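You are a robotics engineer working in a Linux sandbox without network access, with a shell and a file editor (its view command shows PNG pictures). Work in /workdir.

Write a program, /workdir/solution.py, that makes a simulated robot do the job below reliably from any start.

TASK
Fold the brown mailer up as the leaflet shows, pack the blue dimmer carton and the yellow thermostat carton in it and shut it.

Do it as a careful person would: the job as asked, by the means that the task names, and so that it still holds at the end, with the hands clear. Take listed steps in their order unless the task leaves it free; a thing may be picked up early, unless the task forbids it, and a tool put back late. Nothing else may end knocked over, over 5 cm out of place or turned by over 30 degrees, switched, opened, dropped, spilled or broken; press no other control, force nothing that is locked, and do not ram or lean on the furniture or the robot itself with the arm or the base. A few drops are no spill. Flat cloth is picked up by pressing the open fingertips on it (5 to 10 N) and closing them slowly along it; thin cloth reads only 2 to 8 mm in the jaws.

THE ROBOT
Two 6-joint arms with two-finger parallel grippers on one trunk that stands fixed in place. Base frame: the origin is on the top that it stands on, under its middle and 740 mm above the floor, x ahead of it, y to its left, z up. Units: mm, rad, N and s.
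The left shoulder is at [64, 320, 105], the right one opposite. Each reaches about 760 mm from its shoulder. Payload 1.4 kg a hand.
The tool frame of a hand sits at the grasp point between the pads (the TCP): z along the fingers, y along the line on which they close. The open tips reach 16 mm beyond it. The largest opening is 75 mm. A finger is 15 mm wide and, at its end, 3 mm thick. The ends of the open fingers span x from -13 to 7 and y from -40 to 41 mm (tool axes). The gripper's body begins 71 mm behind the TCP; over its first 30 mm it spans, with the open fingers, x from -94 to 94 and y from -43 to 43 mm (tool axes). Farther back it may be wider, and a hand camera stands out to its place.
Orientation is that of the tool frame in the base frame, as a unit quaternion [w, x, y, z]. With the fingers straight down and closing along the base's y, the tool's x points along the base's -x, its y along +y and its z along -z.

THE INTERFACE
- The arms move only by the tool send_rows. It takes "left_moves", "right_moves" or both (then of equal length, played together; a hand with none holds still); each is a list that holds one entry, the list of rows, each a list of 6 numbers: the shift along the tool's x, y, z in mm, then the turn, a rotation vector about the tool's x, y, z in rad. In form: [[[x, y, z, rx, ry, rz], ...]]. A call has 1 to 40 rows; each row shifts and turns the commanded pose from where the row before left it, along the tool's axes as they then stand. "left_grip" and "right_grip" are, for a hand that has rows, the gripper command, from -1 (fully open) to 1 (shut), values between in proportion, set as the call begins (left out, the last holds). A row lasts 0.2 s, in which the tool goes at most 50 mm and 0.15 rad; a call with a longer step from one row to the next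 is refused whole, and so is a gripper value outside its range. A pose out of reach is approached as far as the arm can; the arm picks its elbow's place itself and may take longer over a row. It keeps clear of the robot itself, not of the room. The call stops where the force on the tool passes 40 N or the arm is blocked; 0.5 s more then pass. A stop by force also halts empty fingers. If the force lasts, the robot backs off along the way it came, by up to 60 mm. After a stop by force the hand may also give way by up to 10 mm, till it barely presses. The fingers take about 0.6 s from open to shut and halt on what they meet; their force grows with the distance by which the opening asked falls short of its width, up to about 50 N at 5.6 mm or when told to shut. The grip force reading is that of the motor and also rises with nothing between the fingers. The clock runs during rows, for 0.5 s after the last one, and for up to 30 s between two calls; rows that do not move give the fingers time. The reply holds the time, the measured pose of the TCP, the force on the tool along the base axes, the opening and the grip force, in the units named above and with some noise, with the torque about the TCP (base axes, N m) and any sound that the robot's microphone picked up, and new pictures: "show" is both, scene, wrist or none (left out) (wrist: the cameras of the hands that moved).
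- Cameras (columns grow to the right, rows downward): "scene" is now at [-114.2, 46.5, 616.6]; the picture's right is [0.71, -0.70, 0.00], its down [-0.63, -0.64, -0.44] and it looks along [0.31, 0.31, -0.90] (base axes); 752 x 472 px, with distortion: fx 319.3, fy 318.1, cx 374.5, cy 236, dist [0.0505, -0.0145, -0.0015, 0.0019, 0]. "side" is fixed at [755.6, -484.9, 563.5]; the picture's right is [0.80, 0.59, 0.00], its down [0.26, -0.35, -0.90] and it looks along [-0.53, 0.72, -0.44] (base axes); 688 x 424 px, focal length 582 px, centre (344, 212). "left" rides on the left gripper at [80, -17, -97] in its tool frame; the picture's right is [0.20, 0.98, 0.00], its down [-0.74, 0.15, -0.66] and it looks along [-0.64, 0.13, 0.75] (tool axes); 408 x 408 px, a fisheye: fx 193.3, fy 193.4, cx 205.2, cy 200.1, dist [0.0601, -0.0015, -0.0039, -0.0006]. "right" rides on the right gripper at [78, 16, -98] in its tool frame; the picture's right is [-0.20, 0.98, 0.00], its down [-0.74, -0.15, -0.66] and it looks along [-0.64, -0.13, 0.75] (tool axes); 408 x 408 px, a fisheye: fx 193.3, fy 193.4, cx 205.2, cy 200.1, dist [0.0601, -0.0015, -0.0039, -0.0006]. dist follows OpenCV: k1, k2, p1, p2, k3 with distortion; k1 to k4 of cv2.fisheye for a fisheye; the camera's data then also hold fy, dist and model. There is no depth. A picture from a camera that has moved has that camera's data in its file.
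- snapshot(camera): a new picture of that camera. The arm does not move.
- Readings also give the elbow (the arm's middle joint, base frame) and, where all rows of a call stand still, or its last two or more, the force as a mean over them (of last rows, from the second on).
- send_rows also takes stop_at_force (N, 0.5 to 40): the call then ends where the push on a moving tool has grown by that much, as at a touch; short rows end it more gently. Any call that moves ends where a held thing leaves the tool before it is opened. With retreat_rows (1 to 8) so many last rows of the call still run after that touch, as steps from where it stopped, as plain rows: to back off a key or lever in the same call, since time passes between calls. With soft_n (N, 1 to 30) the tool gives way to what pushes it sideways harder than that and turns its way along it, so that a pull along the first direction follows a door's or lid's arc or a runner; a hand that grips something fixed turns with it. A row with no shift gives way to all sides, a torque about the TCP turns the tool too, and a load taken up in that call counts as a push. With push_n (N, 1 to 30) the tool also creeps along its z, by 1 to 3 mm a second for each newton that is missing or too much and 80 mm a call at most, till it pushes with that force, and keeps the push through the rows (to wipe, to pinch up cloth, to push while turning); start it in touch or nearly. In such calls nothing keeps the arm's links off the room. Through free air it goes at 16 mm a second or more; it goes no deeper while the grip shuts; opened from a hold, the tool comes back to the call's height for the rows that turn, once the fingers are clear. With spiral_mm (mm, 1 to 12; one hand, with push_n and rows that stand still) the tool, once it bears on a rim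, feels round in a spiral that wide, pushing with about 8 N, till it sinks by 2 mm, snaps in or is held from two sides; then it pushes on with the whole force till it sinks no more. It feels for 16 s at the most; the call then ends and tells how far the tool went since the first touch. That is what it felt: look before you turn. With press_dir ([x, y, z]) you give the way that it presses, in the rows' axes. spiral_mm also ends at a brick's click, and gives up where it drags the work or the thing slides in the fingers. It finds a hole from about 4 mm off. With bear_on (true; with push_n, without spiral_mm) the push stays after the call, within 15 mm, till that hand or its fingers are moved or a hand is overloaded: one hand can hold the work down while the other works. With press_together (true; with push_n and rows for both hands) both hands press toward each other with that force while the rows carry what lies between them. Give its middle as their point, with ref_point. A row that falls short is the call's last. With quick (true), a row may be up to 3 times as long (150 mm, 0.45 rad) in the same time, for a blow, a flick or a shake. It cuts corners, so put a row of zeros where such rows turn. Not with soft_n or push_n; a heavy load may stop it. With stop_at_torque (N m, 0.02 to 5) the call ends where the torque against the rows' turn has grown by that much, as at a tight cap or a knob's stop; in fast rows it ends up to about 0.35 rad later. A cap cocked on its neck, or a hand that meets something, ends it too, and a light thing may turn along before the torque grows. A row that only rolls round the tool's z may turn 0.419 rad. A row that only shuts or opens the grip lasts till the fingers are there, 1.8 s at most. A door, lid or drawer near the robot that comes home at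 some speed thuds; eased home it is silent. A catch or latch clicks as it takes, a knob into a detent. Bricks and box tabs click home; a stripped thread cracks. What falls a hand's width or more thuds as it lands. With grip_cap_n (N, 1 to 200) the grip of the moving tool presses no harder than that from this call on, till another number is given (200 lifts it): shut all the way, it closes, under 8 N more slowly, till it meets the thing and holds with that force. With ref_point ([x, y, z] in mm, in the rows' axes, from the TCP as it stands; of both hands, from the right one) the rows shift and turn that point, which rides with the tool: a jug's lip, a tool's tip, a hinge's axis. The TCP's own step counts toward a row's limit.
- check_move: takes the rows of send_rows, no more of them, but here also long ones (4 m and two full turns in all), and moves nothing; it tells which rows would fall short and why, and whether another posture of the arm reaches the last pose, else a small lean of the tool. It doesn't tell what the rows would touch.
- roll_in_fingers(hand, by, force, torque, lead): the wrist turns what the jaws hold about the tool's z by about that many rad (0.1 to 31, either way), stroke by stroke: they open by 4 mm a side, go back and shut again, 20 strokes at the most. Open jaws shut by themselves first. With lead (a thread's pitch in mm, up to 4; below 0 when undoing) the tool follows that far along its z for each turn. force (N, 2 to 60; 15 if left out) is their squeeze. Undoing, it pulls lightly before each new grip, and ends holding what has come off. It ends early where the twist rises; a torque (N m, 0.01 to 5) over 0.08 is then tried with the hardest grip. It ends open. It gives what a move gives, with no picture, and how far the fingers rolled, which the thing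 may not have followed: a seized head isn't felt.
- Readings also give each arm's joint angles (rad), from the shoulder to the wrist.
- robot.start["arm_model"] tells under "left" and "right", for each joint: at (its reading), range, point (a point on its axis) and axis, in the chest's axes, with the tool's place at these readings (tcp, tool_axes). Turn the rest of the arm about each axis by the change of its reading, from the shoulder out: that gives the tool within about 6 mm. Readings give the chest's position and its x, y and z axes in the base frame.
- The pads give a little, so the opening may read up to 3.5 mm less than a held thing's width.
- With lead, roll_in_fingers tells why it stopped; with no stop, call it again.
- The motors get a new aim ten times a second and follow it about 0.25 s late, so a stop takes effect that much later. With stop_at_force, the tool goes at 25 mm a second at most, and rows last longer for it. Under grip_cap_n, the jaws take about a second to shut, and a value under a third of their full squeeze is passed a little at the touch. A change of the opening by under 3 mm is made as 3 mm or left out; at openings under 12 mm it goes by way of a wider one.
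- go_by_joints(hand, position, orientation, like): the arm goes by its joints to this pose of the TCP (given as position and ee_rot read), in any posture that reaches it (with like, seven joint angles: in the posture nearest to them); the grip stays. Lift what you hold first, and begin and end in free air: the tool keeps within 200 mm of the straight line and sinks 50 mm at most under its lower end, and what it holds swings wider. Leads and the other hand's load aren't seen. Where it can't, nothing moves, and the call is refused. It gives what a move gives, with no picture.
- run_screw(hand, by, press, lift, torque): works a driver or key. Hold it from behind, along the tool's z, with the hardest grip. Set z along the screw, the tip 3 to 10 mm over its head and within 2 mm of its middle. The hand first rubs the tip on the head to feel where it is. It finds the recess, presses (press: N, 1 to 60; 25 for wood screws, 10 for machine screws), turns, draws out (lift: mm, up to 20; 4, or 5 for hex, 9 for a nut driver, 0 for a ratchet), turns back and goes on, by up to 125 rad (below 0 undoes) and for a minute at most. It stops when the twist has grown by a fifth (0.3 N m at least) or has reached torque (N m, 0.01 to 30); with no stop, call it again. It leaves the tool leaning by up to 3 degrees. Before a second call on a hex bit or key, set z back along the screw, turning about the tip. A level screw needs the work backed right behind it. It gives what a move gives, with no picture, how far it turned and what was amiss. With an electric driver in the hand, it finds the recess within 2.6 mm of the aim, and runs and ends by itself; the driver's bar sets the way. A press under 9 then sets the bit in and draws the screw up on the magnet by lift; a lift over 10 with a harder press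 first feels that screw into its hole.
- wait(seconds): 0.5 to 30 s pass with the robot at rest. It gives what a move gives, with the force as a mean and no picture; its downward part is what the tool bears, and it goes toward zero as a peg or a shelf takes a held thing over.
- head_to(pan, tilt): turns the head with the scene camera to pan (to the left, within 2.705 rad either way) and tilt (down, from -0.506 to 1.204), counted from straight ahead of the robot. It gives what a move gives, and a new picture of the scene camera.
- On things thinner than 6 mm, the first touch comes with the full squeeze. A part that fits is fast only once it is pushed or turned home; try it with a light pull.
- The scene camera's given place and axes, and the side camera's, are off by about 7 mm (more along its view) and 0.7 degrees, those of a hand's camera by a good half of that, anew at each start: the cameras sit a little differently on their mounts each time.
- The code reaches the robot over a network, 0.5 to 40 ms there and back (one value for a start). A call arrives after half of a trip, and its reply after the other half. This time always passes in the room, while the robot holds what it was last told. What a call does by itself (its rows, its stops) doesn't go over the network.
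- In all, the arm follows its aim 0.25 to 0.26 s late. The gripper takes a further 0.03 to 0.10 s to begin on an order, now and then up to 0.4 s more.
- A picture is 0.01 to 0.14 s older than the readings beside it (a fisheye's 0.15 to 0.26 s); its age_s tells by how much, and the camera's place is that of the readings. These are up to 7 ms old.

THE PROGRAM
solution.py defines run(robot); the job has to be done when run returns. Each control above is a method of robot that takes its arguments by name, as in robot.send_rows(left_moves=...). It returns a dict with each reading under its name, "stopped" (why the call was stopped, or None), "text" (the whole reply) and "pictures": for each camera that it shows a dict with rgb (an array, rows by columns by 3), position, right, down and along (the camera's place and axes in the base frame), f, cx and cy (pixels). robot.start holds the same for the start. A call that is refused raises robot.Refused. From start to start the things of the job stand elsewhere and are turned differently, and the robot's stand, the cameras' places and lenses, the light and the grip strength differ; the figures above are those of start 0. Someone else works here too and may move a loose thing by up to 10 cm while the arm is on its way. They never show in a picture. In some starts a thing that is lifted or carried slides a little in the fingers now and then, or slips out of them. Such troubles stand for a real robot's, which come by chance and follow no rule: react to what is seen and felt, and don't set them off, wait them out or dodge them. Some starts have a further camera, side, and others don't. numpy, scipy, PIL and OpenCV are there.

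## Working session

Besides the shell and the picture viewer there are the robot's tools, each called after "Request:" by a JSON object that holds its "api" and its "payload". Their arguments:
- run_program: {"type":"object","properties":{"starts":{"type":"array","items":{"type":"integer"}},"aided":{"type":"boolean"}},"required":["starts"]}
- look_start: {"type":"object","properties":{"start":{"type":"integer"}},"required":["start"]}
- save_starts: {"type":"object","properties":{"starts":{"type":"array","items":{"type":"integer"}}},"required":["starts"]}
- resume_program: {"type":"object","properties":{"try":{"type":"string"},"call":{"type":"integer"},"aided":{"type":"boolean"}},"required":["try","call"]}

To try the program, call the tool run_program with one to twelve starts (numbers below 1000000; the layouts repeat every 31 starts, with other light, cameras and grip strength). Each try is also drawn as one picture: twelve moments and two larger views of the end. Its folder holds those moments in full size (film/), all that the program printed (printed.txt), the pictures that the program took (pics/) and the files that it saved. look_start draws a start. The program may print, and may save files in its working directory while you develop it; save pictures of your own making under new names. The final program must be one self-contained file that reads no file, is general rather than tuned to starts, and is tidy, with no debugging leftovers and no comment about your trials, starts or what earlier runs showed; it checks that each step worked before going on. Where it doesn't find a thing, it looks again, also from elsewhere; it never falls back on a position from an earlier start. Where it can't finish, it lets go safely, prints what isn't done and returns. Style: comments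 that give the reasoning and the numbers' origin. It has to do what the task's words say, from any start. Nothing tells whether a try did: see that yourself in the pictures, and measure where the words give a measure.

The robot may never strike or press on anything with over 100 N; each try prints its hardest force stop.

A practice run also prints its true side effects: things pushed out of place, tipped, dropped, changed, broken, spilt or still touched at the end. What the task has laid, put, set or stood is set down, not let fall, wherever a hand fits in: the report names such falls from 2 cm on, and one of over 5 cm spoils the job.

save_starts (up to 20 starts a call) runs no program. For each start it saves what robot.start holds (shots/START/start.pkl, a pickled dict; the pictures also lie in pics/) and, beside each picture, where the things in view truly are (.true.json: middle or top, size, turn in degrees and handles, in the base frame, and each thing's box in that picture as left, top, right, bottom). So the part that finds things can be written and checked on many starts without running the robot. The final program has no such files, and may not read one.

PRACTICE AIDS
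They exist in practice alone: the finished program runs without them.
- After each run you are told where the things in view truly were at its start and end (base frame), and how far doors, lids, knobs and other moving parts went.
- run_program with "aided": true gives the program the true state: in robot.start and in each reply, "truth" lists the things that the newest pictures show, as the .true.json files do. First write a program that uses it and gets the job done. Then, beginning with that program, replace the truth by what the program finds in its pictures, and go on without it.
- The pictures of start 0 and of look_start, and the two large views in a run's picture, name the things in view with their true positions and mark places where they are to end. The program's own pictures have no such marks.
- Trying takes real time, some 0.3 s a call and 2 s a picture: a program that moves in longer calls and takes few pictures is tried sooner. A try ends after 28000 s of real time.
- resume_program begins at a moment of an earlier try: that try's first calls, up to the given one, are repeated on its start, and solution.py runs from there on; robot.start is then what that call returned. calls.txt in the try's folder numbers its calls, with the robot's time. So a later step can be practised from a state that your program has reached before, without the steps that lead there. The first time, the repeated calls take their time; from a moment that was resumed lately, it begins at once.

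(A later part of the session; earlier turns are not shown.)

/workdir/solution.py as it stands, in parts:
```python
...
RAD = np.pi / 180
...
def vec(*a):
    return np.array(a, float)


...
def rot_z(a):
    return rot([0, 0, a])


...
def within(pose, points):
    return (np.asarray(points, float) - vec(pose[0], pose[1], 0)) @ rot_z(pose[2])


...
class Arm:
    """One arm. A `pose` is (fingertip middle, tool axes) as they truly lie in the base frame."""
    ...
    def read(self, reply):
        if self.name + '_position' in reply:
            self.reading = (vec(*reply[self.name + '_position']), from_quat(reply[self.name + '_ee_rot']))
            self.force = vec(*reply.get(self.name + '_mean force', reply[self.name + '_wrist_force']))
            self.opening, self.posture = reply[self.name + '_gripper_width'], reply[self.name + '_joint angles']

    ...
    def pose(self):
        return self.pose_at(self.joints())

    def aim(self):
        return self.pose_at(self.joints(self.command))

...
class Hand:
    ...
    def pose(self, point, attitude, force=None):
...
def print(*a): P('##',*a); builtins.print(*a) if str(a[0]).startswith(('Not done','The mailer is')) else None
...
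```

```bash
cd /workdir; cat src/c_arm.py
```

```text
# ------------------------------------------------------------------ moving

MOST_LEAN = 20 * RAD


class Arm:
    """One arm. A `pose` is (fingertip middle, tool axes) as they truly lie in the base frame."""

    def __init__(self, name, start):
        self.name, self.side = name, 1 if name == 'right' else -1
        self.shoulder = vec(60, -300 * self.side, 105)
        self.offset = np.zeros(9)              # true less read: six joint angles, the shoulder's place
        self.load = None                       # the carton that it holds
        self.astray = False                    # whether its command is only roughly known
        self.read(start)
        self.command = self.reading
        view = View(start['pictures'][name])
        p, R = self.reading
        self.given_mount = self.mount = (R.T @ view.R, R.T @ (view.t - p))

    def read(self, reply):
        if self.name + '_position' in reply:
            self.reading = (vec(*reply[self.name + '_position']), from_quat(reply[self.name + '_ee_rot']))
            self.force = vec(*reply.get(self.name + '_mean force', reply[self.name + '_wrist_force']))
            self.opening, self.posture = reply[self.name + '_gripper_width'], reply[self.name + '_joint angles']

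    def joints(self, read=None):
        return inverse(*(read or self.reading), self.shoulder)[0]

    def true_tcp(self, q, offset):
        return forward(q + offset[:6], self.shoulder + offset[6:])

    def pose_at(self, q):
        p, R = self.true_tcp(q, self.offset)
        return p + R @ TIP, R

    def pose(self):
        return self.pose_at(self.joints())

    def aim(self):
        return self.pose_at(self.joints(self.command))

    def solve(self, pose):
        """The joint readings that put the hand at a pose, and their room (rad) to the limits;
        200 mm between the hand and the robot's body count as one radian."""
        p, R = pose[0] - pose[1] @ TIP, pose[1]
        q, stretch = inverse(p, R, self.shoulder + self.offset[6:])
        q = q - self.offset[:6]
        return q, min(stretch, self.joint_room(q))

    def nearest(self, pose):
        """The joint readings for a pose. Where the joints lack room for it, the fingertips keep their place and
        the hand leans as little as will do; that lean (rad) is given too."""
        point, R = pose
        lean = np.zeros(3)
        for _ in range(6):
            q, room = self.solve((point, rot(lean) @ R))
            if room > .02 or np.linalg.norm(lean) > MOST_LEAN:
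                break
            slope = vec(*(self.solve((point, rot(lean + e) @ R))[1] - room for e in np.eye(3) * .01)) / .01
            lean += slope * (.03 - room) / (slope @ slope + 1e-3)
        return q, np.linalg.norm(lean) if room > .02 else np.inf

    def joint_room(self, q):
        out = 20 + np.sin(np.cumsum(q[1:4])) @ (264, 252, 74)           # right over the shoulder, the wrist would swing the arm round
        return min((q - JOINT_LOW).min(), (JOINT_HIGH - q).min(), body_gap(q, self.shoulder) / 200, (out - 36) / 200)

    def balls(self, q=None, opening=None):
        q = self.joints() if q is None else q
        balls = arm_balls(q + self.offset[:6], self.shoulder + self.offset[6:], self.opening if opening is None else opening)
        return np.vstack([balls, [*balls[:4, :3].mean(0), 40]]) if self.load else balls

    def room(self, poses):
        return min(self.solve(pose)[1] for pose in poses)

    def loaded(self, pose, force):
        """The pose to command so that the fingertips, at `pose`, press with `force` (N). The joints are
        springs; across the fingers the hand gives 5 mm for each newton, far too much to leave out."""
        q = self.solve(pose)[0]
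        tip = self.pose_at(q)[0]
        torque = np.array([(self.pose_at(q + e)[0] - tip) @ force for e in np.eye(6) * 1e-4]) / 1e-4
        bend = torque / JOINT_STIFFNESS
        # An arm that stays much over 100 mm behind its command counts as blocked.
        return self.pose_at(q + bend * min(1, 85 / (np.linalg.norm(self.pose_at(q + bend)[0] - tip) + 1e-9)))

    def camera_at(self, q, offset):
        p, R = self.true_tcp(q, offset)
        return R @ self.mount[0], p + R @ self.mount[1]


def parked(arm, ahead, aside):
    return vec(ahead, -arm.side * aside, 110), tool(10, -arm.side * 30, 180)


def as_balls(things):
    return np.pad(np.vstack([thing.cloud() for thing in things]), ((0, 0), (0, 1)))


def too_long(a, b):
    return np.linalg.norm(b[0] - a[0]) > 48 or np.linalg.norm(rotvec(a[1].T @ b[1])) > .145


def part_way(a, b, u):
    return a[0] + (b[0] - a[0]) * u, a[1] @ rot(rotvec(a[1].T @ b[1]) * u)


def find_route(arm, first, last, opening, obstacles):
    """Joint angles that lead from first to last clear of the table and of the obstacles (balls), or None.
    The way keeps 20 mm from everything, but for its ends, which may lie nearer."""
    def clearance(q):
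        balls = arm.balls(q, opening)
        return min(gap_between(balls, obstacles), (balls[:, 2] - balls[:, 3]).min() - 3), balls[0, :3]

    ends = [clearance(first), clearance(last)]

    def free(a, b):
        steps = np.linspace(0, 1, int(abs(b - a).max() / .05) + 3)[1:]
        for u in steps[np.argsort(abs(steps - .5))]:
            q = a + (b - a) * u
            gap, tip = clearance(q)
            need = min(20, *(least - 3 + .25 * np.linalg.norm(tip - end) for least, end in ends))
            if gap < need or arm.joint_room(q) < 0 or q[2] < .4:          # under 0.4 the elbow is about to straighten
                return False
        return True

    # Two trees grow from the ends, at random and ever wider, till they meet.
    random, trees = np.random.default_rng(0), ([[first]], [[last]])
    if free(first, last):
        return [last]
    for k in range(400):
        own, other = trees[k % 2], trees[1 - k % 2]
        q = first + (last - first) * random.random() + random.normal(size=6) * min(.15 + k / 200, .7) * vec(1, 1, 1, 1, .6, .6)
        way = min(own, key=lambda way: abs(way[-1] - q).max())
        q = np.clip(way[-1] + (q - way[-1]) * min(1, .5 / abs(q - way[-1]).max()), JOINT_LOW + .05, JOINT_HIGH - .05)
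        if free(way[-1], q):
            own.append(way + [q])
            for rest in sorted(other, key=lambda way: abs(way[-1] - q).max())[:2]:
                if free(q, rest[-1]):
                    way = (own[-1] + rest[::-1])[::1 - k % 2 * 2]
                    short = [first]
                    while len(way) > 1:
                        way = way[next((i for i in range(len(way) - 1, 1, -1) if free(way[0], way[i])), 1):]
                        short.append(way[0])
                    return short[1:]
    return None


class Body:
    """Both arms and the cameras. `things` are what they have to keep clear of; each gives a cloud() of points."""

    rehearses = False

    def __init__(self, robot):
        self.robot, self.things, self.clicks = robot, [], 0
        self.head_shift = np.zeros(6)          # how the head's camera sits off on its mount
        self.last_look = None                  # is called once, when the hands have travelled and are about to touch
        self.left, self.right = self.arms = [Arm(name, robot.start) for name in ('left', 'right')]

    def take(self, reply):
        for arm in self.arms:
            arm.read(reply)
        self.clicks += (reply.get('heard') or '').count('click')
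        return reply

    def other(self, arm):
        return self.left if arm is self.right else self.right

    def balls(self):
        return np.vstack([arm.balls() for arm in self.arms])

    def wait(self, seconds):
        self.take(self.robot.wait(seconds=seconds))

    def move(self, paths, step=25, rest=1, grip=None, **options):
        """Take each arm of `paths` straight through its poses, at `step` mm a row, then stand for `rest` rows."""
        check, self.last_look = self.last_look, None
        if check:
            check()
        paths = {arm: list(p) if isinstance(p, list) else [p] for arm, p in paths.items()}
        legs = max(1, *map(len, paths.values()))
        paths = {arm: ([arm.aim()] + p + (p[-1:] or [arm.aim()]) * legs) for arm, p in paths.items()}
        track = {arm: [] for arm in paths}
        for k in range(legs):
            n = max(max(np.linalg.norm(p[k + 1][0] - p[k][0]) / step,
                        np.linalg.norm(rotvec(p[k][1].T @ p[k + 1][1])) / .11) for p in paths.values())
            for arm, p in paths.items():
                for u in np.linspace(0, 1, max(1, int(np.ceil(n))) + 1)[1:]:
                    q, lean = arm.nearest(part_way(p[k], p[k + 1], u))
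                    if lean > MOST_LEAN and (u == 1 or not track[arm]):
                        raise Trouble(f'the {arm.name} hand cannot reach {p[k + 1][0].round()}')
                    track[arm].append(q if lean <= MOST_LEAN else track[arm][-1])
        self.send(track, rest, grip or {}, options)

    def travel(self, arm, pose, opening):
        """Take an arm through free air to a pose, round whatever is in the way. An opening of None keeps the grip."""
        q, (goal, lean) = arm.joints(arm.command), arm.nearest(pose)
        obstacles = np.vstack([self.other(arm).balls(), as_balls(self.things)])
        route = lean < MOST_LEAN and find_route(arm, q, goal, max(opening or 0, arm.opening), obstacles)
        if not route:
            raise Trouble(f'the {arm.name} hand has no way to {pose[0].round()}')
        track = []
        for corner in route:
            fine = q + (corner - q) * np.linspace(0, 1, 9)[:, None]
            ends = [forward(angles, arm.shoulder) for angles in fine]
            rows = 8 * max(max(np.linalg.norm(b - a) / 30, np.linalg.norm(rotvec(A.T @ B)) / .12)
                           for (a, A), (b, B) in zip(ends, ends[1:]))
            track += list(q + (corner - q) * np.linspace(0, 1, int(rows) + 2)[1:, None])
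            q = corner
        self.send({arm: track}, 1, {} if opening is None else {arm: opening}, {})

    def send(self, track, rest, grip, options):
        for arm, width in grip.items():
            options[arm.name + '_grip'] = float(np.clip(1 - width / 37.5, -1, 1))
        self.play({arm: [forward(q, arm.shoulder) for q in angles + angles[-1:] * rest] for arm, angles in track.items()}, options)

    def anchor(self, arm):
        """Rows count on from the commanded pose, which a stop leaves up to 20 mm and 6 degrees from the one that is read.
        Only go_by_joints sets it outright."""
        with suppress(self.robot.Refused):
            reply = self.robot.go_by_joints(hand=arm.name, position=arm.command[0].tolist(),
                                            orientation=to_quat(arm.command[1]).tolist(), like=list(arm.posture))
            arm.astray = bool(self.take(reply)['stopped'])

    def play(self, track, options):
        """Send poses, as the arms read them, as rows."""
        for arm in track:
            if arm.astray:
                self.anchor(arm)
        track, k = {arm: [arm.command] + poses for arm, poses in track.items()}, 1
        while k < len(next(iter(track.values()))):
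            if any(too_long(*poses[k - 1:k + 1]) for poses in track.values()):
                for poses in track.values():
                    poses.insert(k, part_way(*poses[k - 1:k + 1], .5))
            else:
                k += 1
        for first in range(1, k, 40):
            for arm, poses in track.items():
                rows = []
                for p, R in poses[first:first + 40]:
                    p0, R0 = arm.command
                    rows.append(np.r_[R0.T @ (p - p0), rotvec(R0.T @ R)].round(6).tolist())
                    arm.command = (p, R)
                options[arm.name + '_moves'] = [rows]
            try:
                reply = self.take(self.robot.send_rows(**options))
            except self.robot.Refused as refusal:
                reply = {'stopped': str(refusal)}
            if reply['stopped']:
                meant = {arm: track.get(arm) or [arm.command] * k for arm in self.arms}
                for arm in self.arms:                                     # a stop unloads both arms
                    arm.command, arm.astray = arm.reading, True
                # Card that slides between the fingers counts as lost, though it is meant to slide: take up the push and go on.
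                slid = re.search(r'row (\d+).*left the tool', reply['stopped'])
                if not slid or any(arm.load for arm in self.arms):
                    raise Trouble(reply['stopped'])
                row = min(first + int(slid[1]) - 1, k - 1)
                return self.play({arm: [part_way(arm.reading, poses[row], u) for u in (.3, .6, .85)] + poses[row:]
                                  for arm, poses in meant.items()}, options)
            if 'out of reach' in reply['text']:                           # a row that only grazes a limit is left out
                short = re.search(r'row (\d+): .*short by ([\d.]+) mm', reply['text'])
                row = first + int(short[1]) - 1 if short else k
                for arm, poses in track.items():
                    arm.command, arm.astray = poses[row - 1] if short else arm.reading, True
                if not short or float(short[2]) > 15:
                    raise Trouble('a hand fell short of its way')
                return self.play({arm: poses[row + 2:] for arm, poses in track.items()}, options)

    def holds(self, arm, least=.8):
        """Shut jaws read 0 when they are empty, and 1.9 on one layer of card."""
        return arm.opening > least

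    def where(self, arm, expected):
        return arm.pose()[0]

    def touch(self, poses, known=True):
        """Lower hands till they bear on what should lie right under them at `poses`. Where its height is known, correct
        the arms' heights by it: pictures fix the height only to 4 mm, more than the card is thick."""
        def lowered(by):
            return {arm: (p - by * UP, R) for arm, (p, R) in poses.items()}

        self.move(lowered(-8), step=12, rest=0)
        for depth in (10, 16):
            self.move(lowered(depth), step=5, rest=2)
            # A free hand rests within 2 mm of its aim; 4.5 mm above it, it presses with about 5 N.
            landed = [arm for arm in poses if arm.pose()[0][2] - arm.aim()[0][2] > 4.5]
            if len(landed) == len(poses):
                break
        for arm in landed if known else ():
            arm.offset[8] -= arm.pose()[0][2] - poses[arm][0][2]
        return landed

    def head_view(self, pan=0):
        """A new picture of the head's camera, nearly as far down as it looks."""
        reply = self.take(self.robot.head_to(pan=float(pan), tilt=1.15))
        view = View(reply['pictures']['scene'], np.vstack([self.balls(), MAST, FEET]))
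        view.R, view.t = remounted(view.given, self.head_shift)
        return view

    def hand_view(self, arm):
        """A new picture of a hand's camera, placed by the calibrated arm."""
        view = View(self.robot.snapshot(camera=arm.name)['pictures'][arm.name])
        view.R, view.t = arm.camera_at(arm.joints(), arm.offset)
        return view
```

```bash
cd /workdir; sed -n 1,253p src/a_geom.py | grep -n -A22 "^def arm_balls\|^def tool\|^TIP\|^JOINT_ST" | cut -c1-170
```

```text
70:def tool(tilt, toward, camera):
71-    """Tool axes: the fingers lean by `tilt` from straight down so that their tips lead in the
72-    direction `toward`; the camera side (tool x) faces `camera`. All three are in degrees."""
73-    upright = rot_z(camera * RAD) @ np.diag([1., -1., -1.])
74-    return rot(vec(sind(toward), -cosd(toward), 0) * tilt * RAD) @ upright
75-
76-
77-# ------------------------------------------------------------------ the arms' kinematics
78-# Link lengths and ranges are those of robot.start["arm_model"]. The wrist axes are such that
79-# the inverse has a closed form, so every row can be checked before it is sent.
80-
81-JOINT_LOW = vec(-2.583, -1.536, .035, -1.536, -1.536, -2.059)
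82-JOINT_HIGH = vec(3.019, 2.059, 3.054, 1.536, 1.536, 2.059)
83:JOINT_STIFFNESS = vec(80, 80, 80, 10, 10, 10) * 1e3      # N mm per rad, from sag under known pushes
84-WRIST_TO_TCP = vec(44, 0, 166.3)
85:TIP = vec(0, 0, 16)                      # middle of the fingertips, in tool axes
86-
87-
88-def forward(q, shoulder):
89-    a, b, c = np.cumsum(q[1:4])
90-    r = 20 + 264 * np.sin(a) + 245 * np.sin(b) - 60 * np.cos(b) + 74 * np.sin(c)
91-    z = 264 * np.cos(a) + 245 * np.cos(b) + 60 * np.sin(b) + 74 * np.cos(c)
92-    R = rot_z(q[0]) @ rot([0, c, 0]) @ rot([q[4], 0, 0]) @ rot_z(q[5])
93-    return shoulder + vec(r * np.cos(q[0]), r * np.sin(q[0]), z) + R @ WRIST_TO_TCP, R
94-
95-
96-def inverse(p, R, shoulder):
97-    """Joint angles for a TCP pose, and how far the arm is from being stretched out (100 mm as one)."""
98-    w = p - R @ WRIST_TO_TCP - shoulder
99-    q1 = np.arctan2(w[1], w[0])
100-    m = rot_z(-q1) @ R
101-    c = np.arctan2(m[0, 2], m[2, 2]) % (2 * np.pi)
102-    r, z = np.hypot(w[0], w[1]) - 20 - 74 * np.sin(c), w[2] - 74 * np.cos(c)
103-    fore, d = np.hypot(245, 60), np.hypot(r, z)
104-    e = np.arccos(np.clip((d * d - 264 ** 2 - fore ** 2) / (2 * 264 * fore), -1, 1))
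105-    a = np.arctan2(r, z) - np.arctan2(fore * np.sin(e), 264 + fore * np.cos(e))
106-    q3 = e + np.arctan2(60, 245)
107-    q = vec(q1, a, q3, c - a - q3, -np.arcsin(np.clip(m[1, 2], -1, 1)), np.arctan2(m[1, 0], m[1, 1]))
--
132:def arm_balls(q, shoulder, opening):
133-    """Balls (x, y, z, radius) that wrap the whole arm: fingers, the plate that they run on, motor, camera, links."""
134-    p, R = forward(q, shoulder)
135-    w, camera = opening / 2, -17 * np.sign(shoulder[1])
136-    half = vec([0, w + 1, 9, 7], [-7, w + 3, -8, 12], [-14, w + 5, -32, 18], [-10, w + 8, -56, 18], [-48, w + 5, -50, 16],
137-               [-80, 33, -82, 18], [-44, 33, -84, 18], [-8, 33, -84, 18], [-78, 10, -72, 18])
138-    hand = np.vstack([np.stack([half, half * [1, -1, 1, 1]], 1).reshape(-1, 4), [-44, 0, -120, 32], [-44, 0, -162, 34],
139-                      [10, camera * .4, -118, 12], [35, camera * .6, -114, 12], [60, camera * .8, -110, 12],
140-                      [86, camera, -104, 17]])
141-    out = vec(np.cos(q[0]), np.sin(q[0]), 0)
142-    upper, fore, last = (np.sin(a) * out + np.cos(a) * UP for a in np.cumsum(q[1:4]))
143-    wrist = p - R @ WRIST_TO_TCP
144-    links = [wrist - 74 * last - u * fore for u in np.linspace(0, 245, 8)] + [wrist + 58 * np.cross(last, np.cross(UP, out))]
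145-    links += [shoulder + 20 * out + u * upper for u in np.linspace(0, 264, 7)]
146-    links.append(links[-1] - 45 * fore)                                # the forearm's housing stands out behind the elbow
147-    return np.vstack([np.c_[hand[:, :3] @ R.T + p, hand[:, 3]], np.c_[links, np.repeat([36, 45], [8, 9])]])
148-
149-
150-def gap_between(a, b):
151-    return (cdist(a[:, :3], b[:, :3]) - a[:, 3:] - b[:, 3]).min()
152-
153-
154-# ------------------------------------------------------------------ cameras
```

```bash
cd /workdir; cat tmp/lg.py; cat dev/harness.py; ls runs | tr '\n' ' ' | cut -c1-3000
```

```text
# lg.py RUN a b : readings of calls a..b in mailer axes, with the true hinges
import sys,pickle,glob,os,re; sys.path.insert(0,'/workdir'); os.chdir('/workdir/tmp')
from solution import *
import builtins; print=builtins.print
d=(glob.glob(f'../runs/{sys.argv[1]}') or sorted(glob.glob(f'../runs/{sys.argv[1]}*')))[-1]; log=pickle.load(open(d+'/log.pkl','rb')); a,b=int(sys.argv[2]),int(sys.argv[3]); M=None; H={}; last={}
st=pickle.load(open('../shots/0/start.pkl','rb')); arms={n:Arm(n,st) for n in('left','right')}
f=lambda v:','.join(f'{x:.0f}' for x in v).replace('-0,','0,')
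for e in log:
    r=e['reply']
    for t in r.get('truth') or []:
        if t['name']=='brown mailer': M=vec(*t['centre'][:2],t['yaw']*RAD); H['M']=f"{f(t['centre'][:2])},{t['yaw']:.0f}"+(f" tilt{t['tilt']}" if t['tilt']>1 else '')
        elif 'now' in t: H[''.join(w[0] for w in t['name'].split()[2:])]=f"{t['now']:.0f}".replace('-0','0')
    for A in arms.values(): A.read(r)
    if a<=e['n']<=b:
        s=f"{e['n']} t{r.get('t',0):.0f} {'' if e['name']=='send_rows' else e['name'][:4]}"
        for n,A in arms.items():
            A.command,A.offset,_=e['cmd'][n]; p=A.pose()[0]; fr=M if M is not None else np.zeros(3)
            t=f" | {n[0]} {f(within(fr,p))} e{f(rot_z(-fr[2])@(p-A.aim()[0]))} F{f(rot_z(-fr[2])@A.force)} w{A.opening:.0f}"+(f" g{r[n+'_gripper_force']:.0f}" if r.get(n+'_gripper_force',0)>2 and A.opening>.8 else '')
            key=np.r_[p,A.opening,A.aim()[0],r.get(n+'_gripper_force',0)/3]
            if (abs(p[1])<330 or p[2]<100) and (n not in last or abs(key-last[n]).max()>2): s+=t; last[n]=key
        ch={k:v for k,v in H.items() if last.get(k,'0')!=v}; last.update(ch)
        print(s,'|',' '.join(f'{k}={v}' for k,v in ch.items()),r.get('heard') or '',(r.get('stopped') or '')[:50])

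# ================================================================== DEV HARNESS
import pickle, time, traceback
np.set_printoptions(precision=1, suppress=True, linewidth=220)
_OUT = open('out.txt', 'w')
import builtins
def P(*a): builtins.print(*a, file=_OUT, flush=True)
class Spy:
    def __init__(s, robot):
        s._r = robot; s.start = robot.start; s.Refused = robot.Refused; s.T = {}; s.log = []; s.n = 0; s.t = 0; s.body = None; s.tag = ''
        s.note('start', {}, robot.start)
    def note(s, name, k, r):
        s.t = r.get('t', s.t)
        if r.get('truth'):
            s.T = {t['name'].replace('brown mailer ', ''): t for t in r['truth']}
            if 'brown mailer' in s.T: s.M = s.T['brown mailer']
        cm = {a.name: (a.command, a.offset.copy(), a.mount) for a in s.body.arms} if s.body else None
        s.log.append(dict(n=s.n, name=name, tag=s.tag, args={a: b for a, b in k.items() if 'moves' not in a}, reply=dict(r), cmd=cm))
        if r.get('stopped') or 'out of reach' in r.get('text', ''):
            P(f'  !! call {s.n} {s.tag}:', (r.get('stopped') or [l for l in r['text'].split('\n') if 'reach' in l][0])[:260])
        for l in r.get('text', '').split('\n'):
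            if any(w in l for w in ('sound', 'click', 'heard', 'thud')): P(f'  ~~ call {s.n} {s.tag}:', l[:160])
    def __getattr__(s, name):
        def f(**k):
            r = getattr(s._r, name)(**k); s.n += 1; s.note(name, k, r); return r
        return f
    def pose(s): return vec(*s.M['centre'][:2], s.M['yaw'] * RAD)
    def ang(s, n): return s.T[n]['now'] if n in s.T else float('nan')
    def hinges(s):
        sh = lambda n: ''.join(w[0] for w in n.split())
        return ' '.join(f"{sh(n)}={v['now']:.0f}" for n, v in sorted(s.T.items()) if abs(v.get('now', 0)) > 1.5)
    def rep(s, tag, *arms):
        t = f'{s.n} {tag}:'
        if hasattr(s, 'M'):
            m = s.pose(); Rm = rot_z(m[2]); c = vec(m[0], m[1], 0)
            for a in arms:
                p = a.pose()[0]
                t += f" {a.name[0]} {Rm.T @ (p - c)} e{Rm.T @ (p - a.aim()[0])} F{Rm.T @ a.force} w{a.opening:.0f}"
            t += f" | M{s.M['centre'][:2]} {s.M['yaw']} t{s.M['tilt']} " + s.hinges()
        P(t)
def main(f):
    def run(robot):
        spy = Spy(robot); t0 = time.process_time()
        try: f(spy)
        except Exception as e: P('EXC', ' < '.join(f'{f.name}:{f.lineno}' for f in traceback.extract_tb(e.__traceback__)[:0:-1]), repr(e)[:200])
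        P(f'calls {spy.n} t {spy.t} cpu {time.process_time() - t0:.0f}', time.strftime('%H:%M:%S'))
        pickle.dump(spy.log, open('log.pkl', 'wb'))
    return run
003_start22 004_start27 005_start27 006_start27 007_start27 008_start27 009_start27 010_start27 011_start27 012_start27 013_start20 014_start20 015_start3 015_start8 016_start8 017_start8 018_start8 019_start8 020_start8 021_start8 022_start8 023_start8 024_start8 025_start8 026_start8 027_start8 028_start8 029_start8 030_start8 031_start8 032_start8 033_start8 034_start8 035_start8 036_start8 037_start8 038_start8 039_start8 040_start8 041_start8 042_start8 043_start8 044_start8 045_start8 046_start8 047_start8 048_start8 049_start8 050_start8 051_start8 052_start8 053_start8 054_start8 055_start8 056_start8 057_start8 058_start8 059_start8 060_start8 061_start8 062_start8 063_start8 064_start8 065_start8 066_start8 067_start8 068_start8 069_start8 070_start8 071_start8 072_start8 073_start8 074_start8 075_start8 076_start8 077_start8 078_start8 079_start1 080_start0 080_start1 080_start3 080_start8 081_start3 082_start1 083_start1 084_start0 084_start11 084_start15 084_start2 084_start22 084_start25 084_start3 084_start4 084_start5 084_start6 084_start7 084_start8 085_start25 086_start25 087_start8 088_start0 088_start11 088_start15 088_start2 088_start22 088_start25 088_start3 088_start4 088_start5 088_start6 088_start7 088_start8 
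```

```bash
cd /workdir; cat > tmp/pr.py <<'E'
# statistics of the prise: state at the edge, and after the lift
import sys,pickle,glob,os; sys.path.insert(0,'/workdir'); os.chdir('/workdir/tmp')
from solution import *
import builtins; print=builtins.print
st=pickle.load(open('../shots/0/start.pkl','rb'))
f=lambda v:','.join(f'{x:.1f}' for x in v)
for d in sorted(sum((glob.glob(f'../runs/{a}*') for a in sys.argv[2:]),[])):
    log=pickle.load(open(d+'/log.pkl','rb')); arms={n:Arm(n,st) for n in('left','right')}; M=None; rows=[]
    for e in log:
        r=e['reply']; H={}
        for t in r.get('truth') or []:
            if t['name']=='brown mailer': M=vec(*t['centre'][:2],t['yaw']*RAD); H['tilt']=t['tilt']
            elif 'now' in t: H[''.join(w[0] for w in t['name'].split()[2:])]=t['now']
        for A in arms.values(): A.read(r)
        if not e['cmd'] or not e['tag'].startswith(sys.argv[1]): continue
        S={}
        for n,A in arms.items():
            A.command,A.offset,_=e['cmd'][n]; p,R=A.pose(); Rm=rot_z(-M[2])
            S[n]=(within(M,p),Rm@(p-A.aim()[0]),Rm@A.force,Rm@R[:,2],np.hypot(*(p-A.shoulder)[:2]))
        rows.append((e['n'],S,H))
    for (n0,S0,H0),(n1,S1,H1),(n2,S2,H2) in zip(rows,rows[1:],rows[2:]):
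        for n in S1:
            p,e,F,z,r=S1[n]; ax=1 if sys.argv[1]=='raise the back' else 0
            edge=121.3 if ax else 223
            if abs(abs(p[ax])-edge)<9 and p[2]<8 and abs(e[ax])>25 and S0[n][0][2]<5:
                q,e2,F2,z2,_=S2[n]; sg=-np.sign(p[ax])
                print(d[8:],n1,n[0],f'r{r:.0f} z0 {S0[n][0][2]:.1f} F{S0[n][2][2]:.0f} edge',f(p),'e',f(e),'F',f(F),f'lean{np.degrees(z[ax]*sg):.1f},{np.degrees(z[1-ax]):.1f}','->',f'e{e2[ax]:.0f} lean{np.degrees(z2[ax]*sg):.0f}','tilt',H2.get('tilt'),'fw',H2.get('fw'), 'SLIP' if abs(e2[ax])<12 else '')
E
python3 tmp/pr.py "raise the back" 080 084 088 | cut -c1-190
```

```text
080_start1 67 l r301 z0 -1.4 F7 edge -58.4,-121.5,1.6 e 17.1,-65.2,-16.1 F -5.3,-5.3,5.7 lean4.4,-3.4 -> e-55 lean6 tilt 38 fw 9.1 
080_start3 67 l r367 z0 -4.9 F5 edge -58.7,-119.1,2.2 e 11.0,-63.5,-10.5 F -0.6,-10.0,4.6 lean4.4,-2.7 -> e-57 lean6 tilt 37 fw 9.5 
080_start8 74 l r308 z0 -3.1 F5 edge -53.1,-123.0,1.8 e 16.0,-60.2,-11.6 F 3.7,-14.1,3.8 lean4.4,-2.7 -> e-56 lean6 tilt 37 fw 9.6 
084_start0 75 l r313 z0 -2.3 F7 edge -55.2,-122.8,1.7 e 15.3,-64.3,-15.0 F -0.9,-9.4,3.1 lean4.1,-3.6 -> e-56 lean6 tilt 37 fw 9.0 
084_start11 98 l r304 z0 -1.2 F7 edge -52.3,-120.2,2.0 e 18.6,-62.8,-14.1 F -2.0,-9.7,3.7 lean4.6,-2.4 -> e-56 lean6 tilt 38 fw 9.3 
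084_start2 114 r r230 z0 -0.4 F11 edge 48.2,-123.5,2.1 e -15.8,-77.9,-24.2 F -0.1,-9.8,4.5 lean3.9,3.2 -> e-66 lean5 tilt 36 fw 9.1 
084_start2 141 r r229 z0 1.0 F11 edge 50.3,-130.0,3.7 e -15.8,-80.6,-22.5 F 1.9,-16.2,6.1 lean4.4,3.0 -> e-11 lean16 tilt 61 fw 5.2 SLIP
084_start2 146 r r231 z0 1.1 F12 edge 49.7,-128.0,5.6 e -16.4,-78.7,-20.5 F 2.8,-16.3,7.0 lean4.8,2.9 -> e-11 lean16 tilt 61 fw 5.1 SLIP
084_start2 151 r r233 z0 1.1 F13 edge 52.1,-127.0,5.8 e -14.6,-76.8,-20.3 F 1.0,-14.4,7.6 lean5.1,3.4 -> e-11 lean16 tilt 61 fw 4.9 SLIP
084_start25 74 r r310 z0 -3.9 F5 edge 55.5,-120.8,1.5 e -15.9,-63.1,-14.4 F 0.0,-8.4,2.4 lean4.2,3.7 -> e-54 lean6 tilt 38 fw 9.5 
084_start3 80 l r379 z0 -4.5 F3 edge -59.8,-119.5,2.2 e 8.2,-60.4,-7.4 F -1.8,-7.9,3.8 lean4.4,-3.1 -> e-55 lean6 tilt 38 fw 9.2 
084_start4 88 l r370 z0 -2.9 F4 edge -56.6,-119.9,1.6 e 8.4,-54.9,-5.3 F -0.8,-10.7,4.6 lean4.5,-3.5 -> e-51 lean6 tilt 37 fw 9.4 
084_start5 75 l r307 z0 -3.0 F7 edge -57.3,-120.1,1.7 e 16.3,-63.8,-15.1 F -0.2,-10.8,3.6 lean4.3,-3.1 -> e-54 lean6 tilt 38 fw 9.7 
084_start6 67 l r299 z0 -2.8 F6 edge -54.9,-120.1,2.0 e 18.5,-62.8,-14.5 F -1.3,-8.9,4.6 lean4.4,-3.0 -> e-55 lean6 tilt 38 fw 9.6 
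084_start7 160 l r309 z0 -0.6 F10 edge -48.0,-120.4,1.2 e 20.5,-64.8,-14.9 F -0.6,-10.5,8.7 lean4.0,-1.5 -> e-62 lean4 tilt 34 fw 10.6 
084_start7 180 l r311 z0 1.0 F9 edge -52.2,-122.5,1.9 e 16.0,-65.3,-14.2 F -0.7,-10.7,3.1 lean4.0,-3.0 -> e-25 lean12 tilt 52 fw 6.2 
084_start8 66 l r315 z0 -2.9 F6 edge -53.6,-122.6,2.5 e 15.6,-60.6,-11.2 F -1.1,-11.3,0.8 lean4.6,-2.9 -> e-57 lean6 tilt 37 fw 9.1 
088_start0 67 r r325 z0 -3.9 F4 edge 54.9,-119.8,1.8 e -14.0,-59.7,-10.3 F 1.3,-9.7,3.9 lean4.2,3.1 -> e-54 lean6 tilt 38 fw 8.9 
088_start11 74 r r295 z0 -4.2 F5 edge 52.2,-120.9,1.7 e -17.7,-65.5,-15.2 F 1.5,-8.7,4.0 lean3.8,2.9 -> e-57 lean6 tilt 38 fw 9.5 
088_start15 83 l r368 z0 -2.4 F6 edge -57.7,-121.2,1.5 e 12.3,-67.0,-14.9 F -1.6,-8.6,3.9 lean4.2,-3.2 -> e-56 lean6 tilt 38 fw 9.6 
088_start2 74 r r208 z0 -2.7 F9 edge 50.2,-123.9,2.0 e -18.4,-78.1,-24.1 F 0.2,-7.9,-1.1 lean3.9,3.1 -> e-2 lean18 tilt 0 fw -0.4 SLIP
088_start2 79 r r208 z0 1.1 F14 edge 51.8,-123.5,1.9 e -16.8,-77.8,-24.2 F -0.2,-10.8,-0.8 lean4.4,3.4 -> e-3 lean18 tilt 1 fw 20.9 SLIP
088_start2 84 r r211 z0 0.7 F14 edge 50.4,-120.0,2.2 e -16.8,-74.7,-24.0 F 0.5,-9.4,4.6 lean5.3,3.3 -> e-3 lean18 tilt 13 fw 57.0 SLIP
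088_start22 91 r r308 z0 -1.3 F7 edge 55.0,-121.9,2.1 e -15.6,-77.4,-22.4 F 0.6,-8.7,4.0 lean4.1,2.7 -> e-62 lean6 tilt 38 fw 9.4 
088_start25 66 r r322 z0 -3.8 F5 edge 56.0,-119.7,1.4 e -13.5,-59.0,-11.7 F 0.7,-10.1,4.6 lean4.3,3.4 -> e-52 lean6 tilt 38 fw 9.1 
088_start3 67 l r367 z0 -5.0 F6 edge -56.5,-119.8,1.9 e 10.7,-58.8,-6.7 F -1.5,-9.2,4.5 lean4.7,-2.4 -> e-55 lean5 tilt 37 fw 9.5 
088_start4 67 l r366 z0 -2.9 F6 edge -57.6,-119.5,1.5 e 11.9,-58.2,-8.2 F 0.8,-10.0,2.9 lean4.2,-2.9 -> e-52 lean6 tilt 38 fw 9.4 
088_start5 78 l r307 z0 -3.1 F6 edge -56.7,-121.4,1.5 e 15.3,-60.5,-13.0 F 0.0,-9.6,4.0 lean4.5,-3.2 -> e-3 lean16 tilt 0 fw -0.6 SLIP
088_start5 83 l r306 z0 0.7 F10 edge -55.8,-121.5,1.8 e 16.3,-60.5,-12.6 F -1.2,-10.3,5.6 lean4.3,-3.2 -> e-3 lean16 tilt 0 fw -0.7 SLIP
088_start5 88 l r307 z0 0.8 F9 edge -57.1,-120.2,2.1 e 14.8,-60.2,-12.3 F -3.6,-7.3,6.2 lean4.1,-3.2 -> e-4 lean16 tilt 0 fw 0.5 SLIP
088_start5 93 l r307 z0 1.5 F10 edge -56.9,-120.5,1.7 e 15.0,-60.5,-12.8 F -0.2,-9.6,4.3 lean4.1,-3.4 -> e-4 lean15 tilt 0 fw 16.2 SLIP
088_start5 112 l r311 z0 0.7 F10 edge -55.6,-121.1,1.9 e 15.9,-59.2,-12.3 F -0.6,-9.8,5.0 lean4.4,-3.2 -> e-30 lean8 tilt 16 fw 76.5 
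088_start6 67 l r301 z0 -2.7 F5 edge -53.9,-119.7,2.0 e 19.6,-63.7,-14.7 F -0.9,-8.4,3.6 lean4.2,-2.8 -> e-55 lean6 tilt 38 fw 9.5 
088_start7 67 r r309 z0 -2.0 F6 edge 53.9,-122.8,1.7 e -15.8,-63.4,-13.8 F -0.7,-10.3,0.3 lean4.2,3.3 -> e-54 lean6 tilt 38 fw 9.4 
088_start8 74 l r299 z0 -3.2 F6 edge -52.8,-123.4,1.9 e 18.4,-62.3,-13.3 F 1.1,-10.6,4.7 lean3.9,-2.7 -> e-55 lean6 tilt 37 fw 9.5 
```

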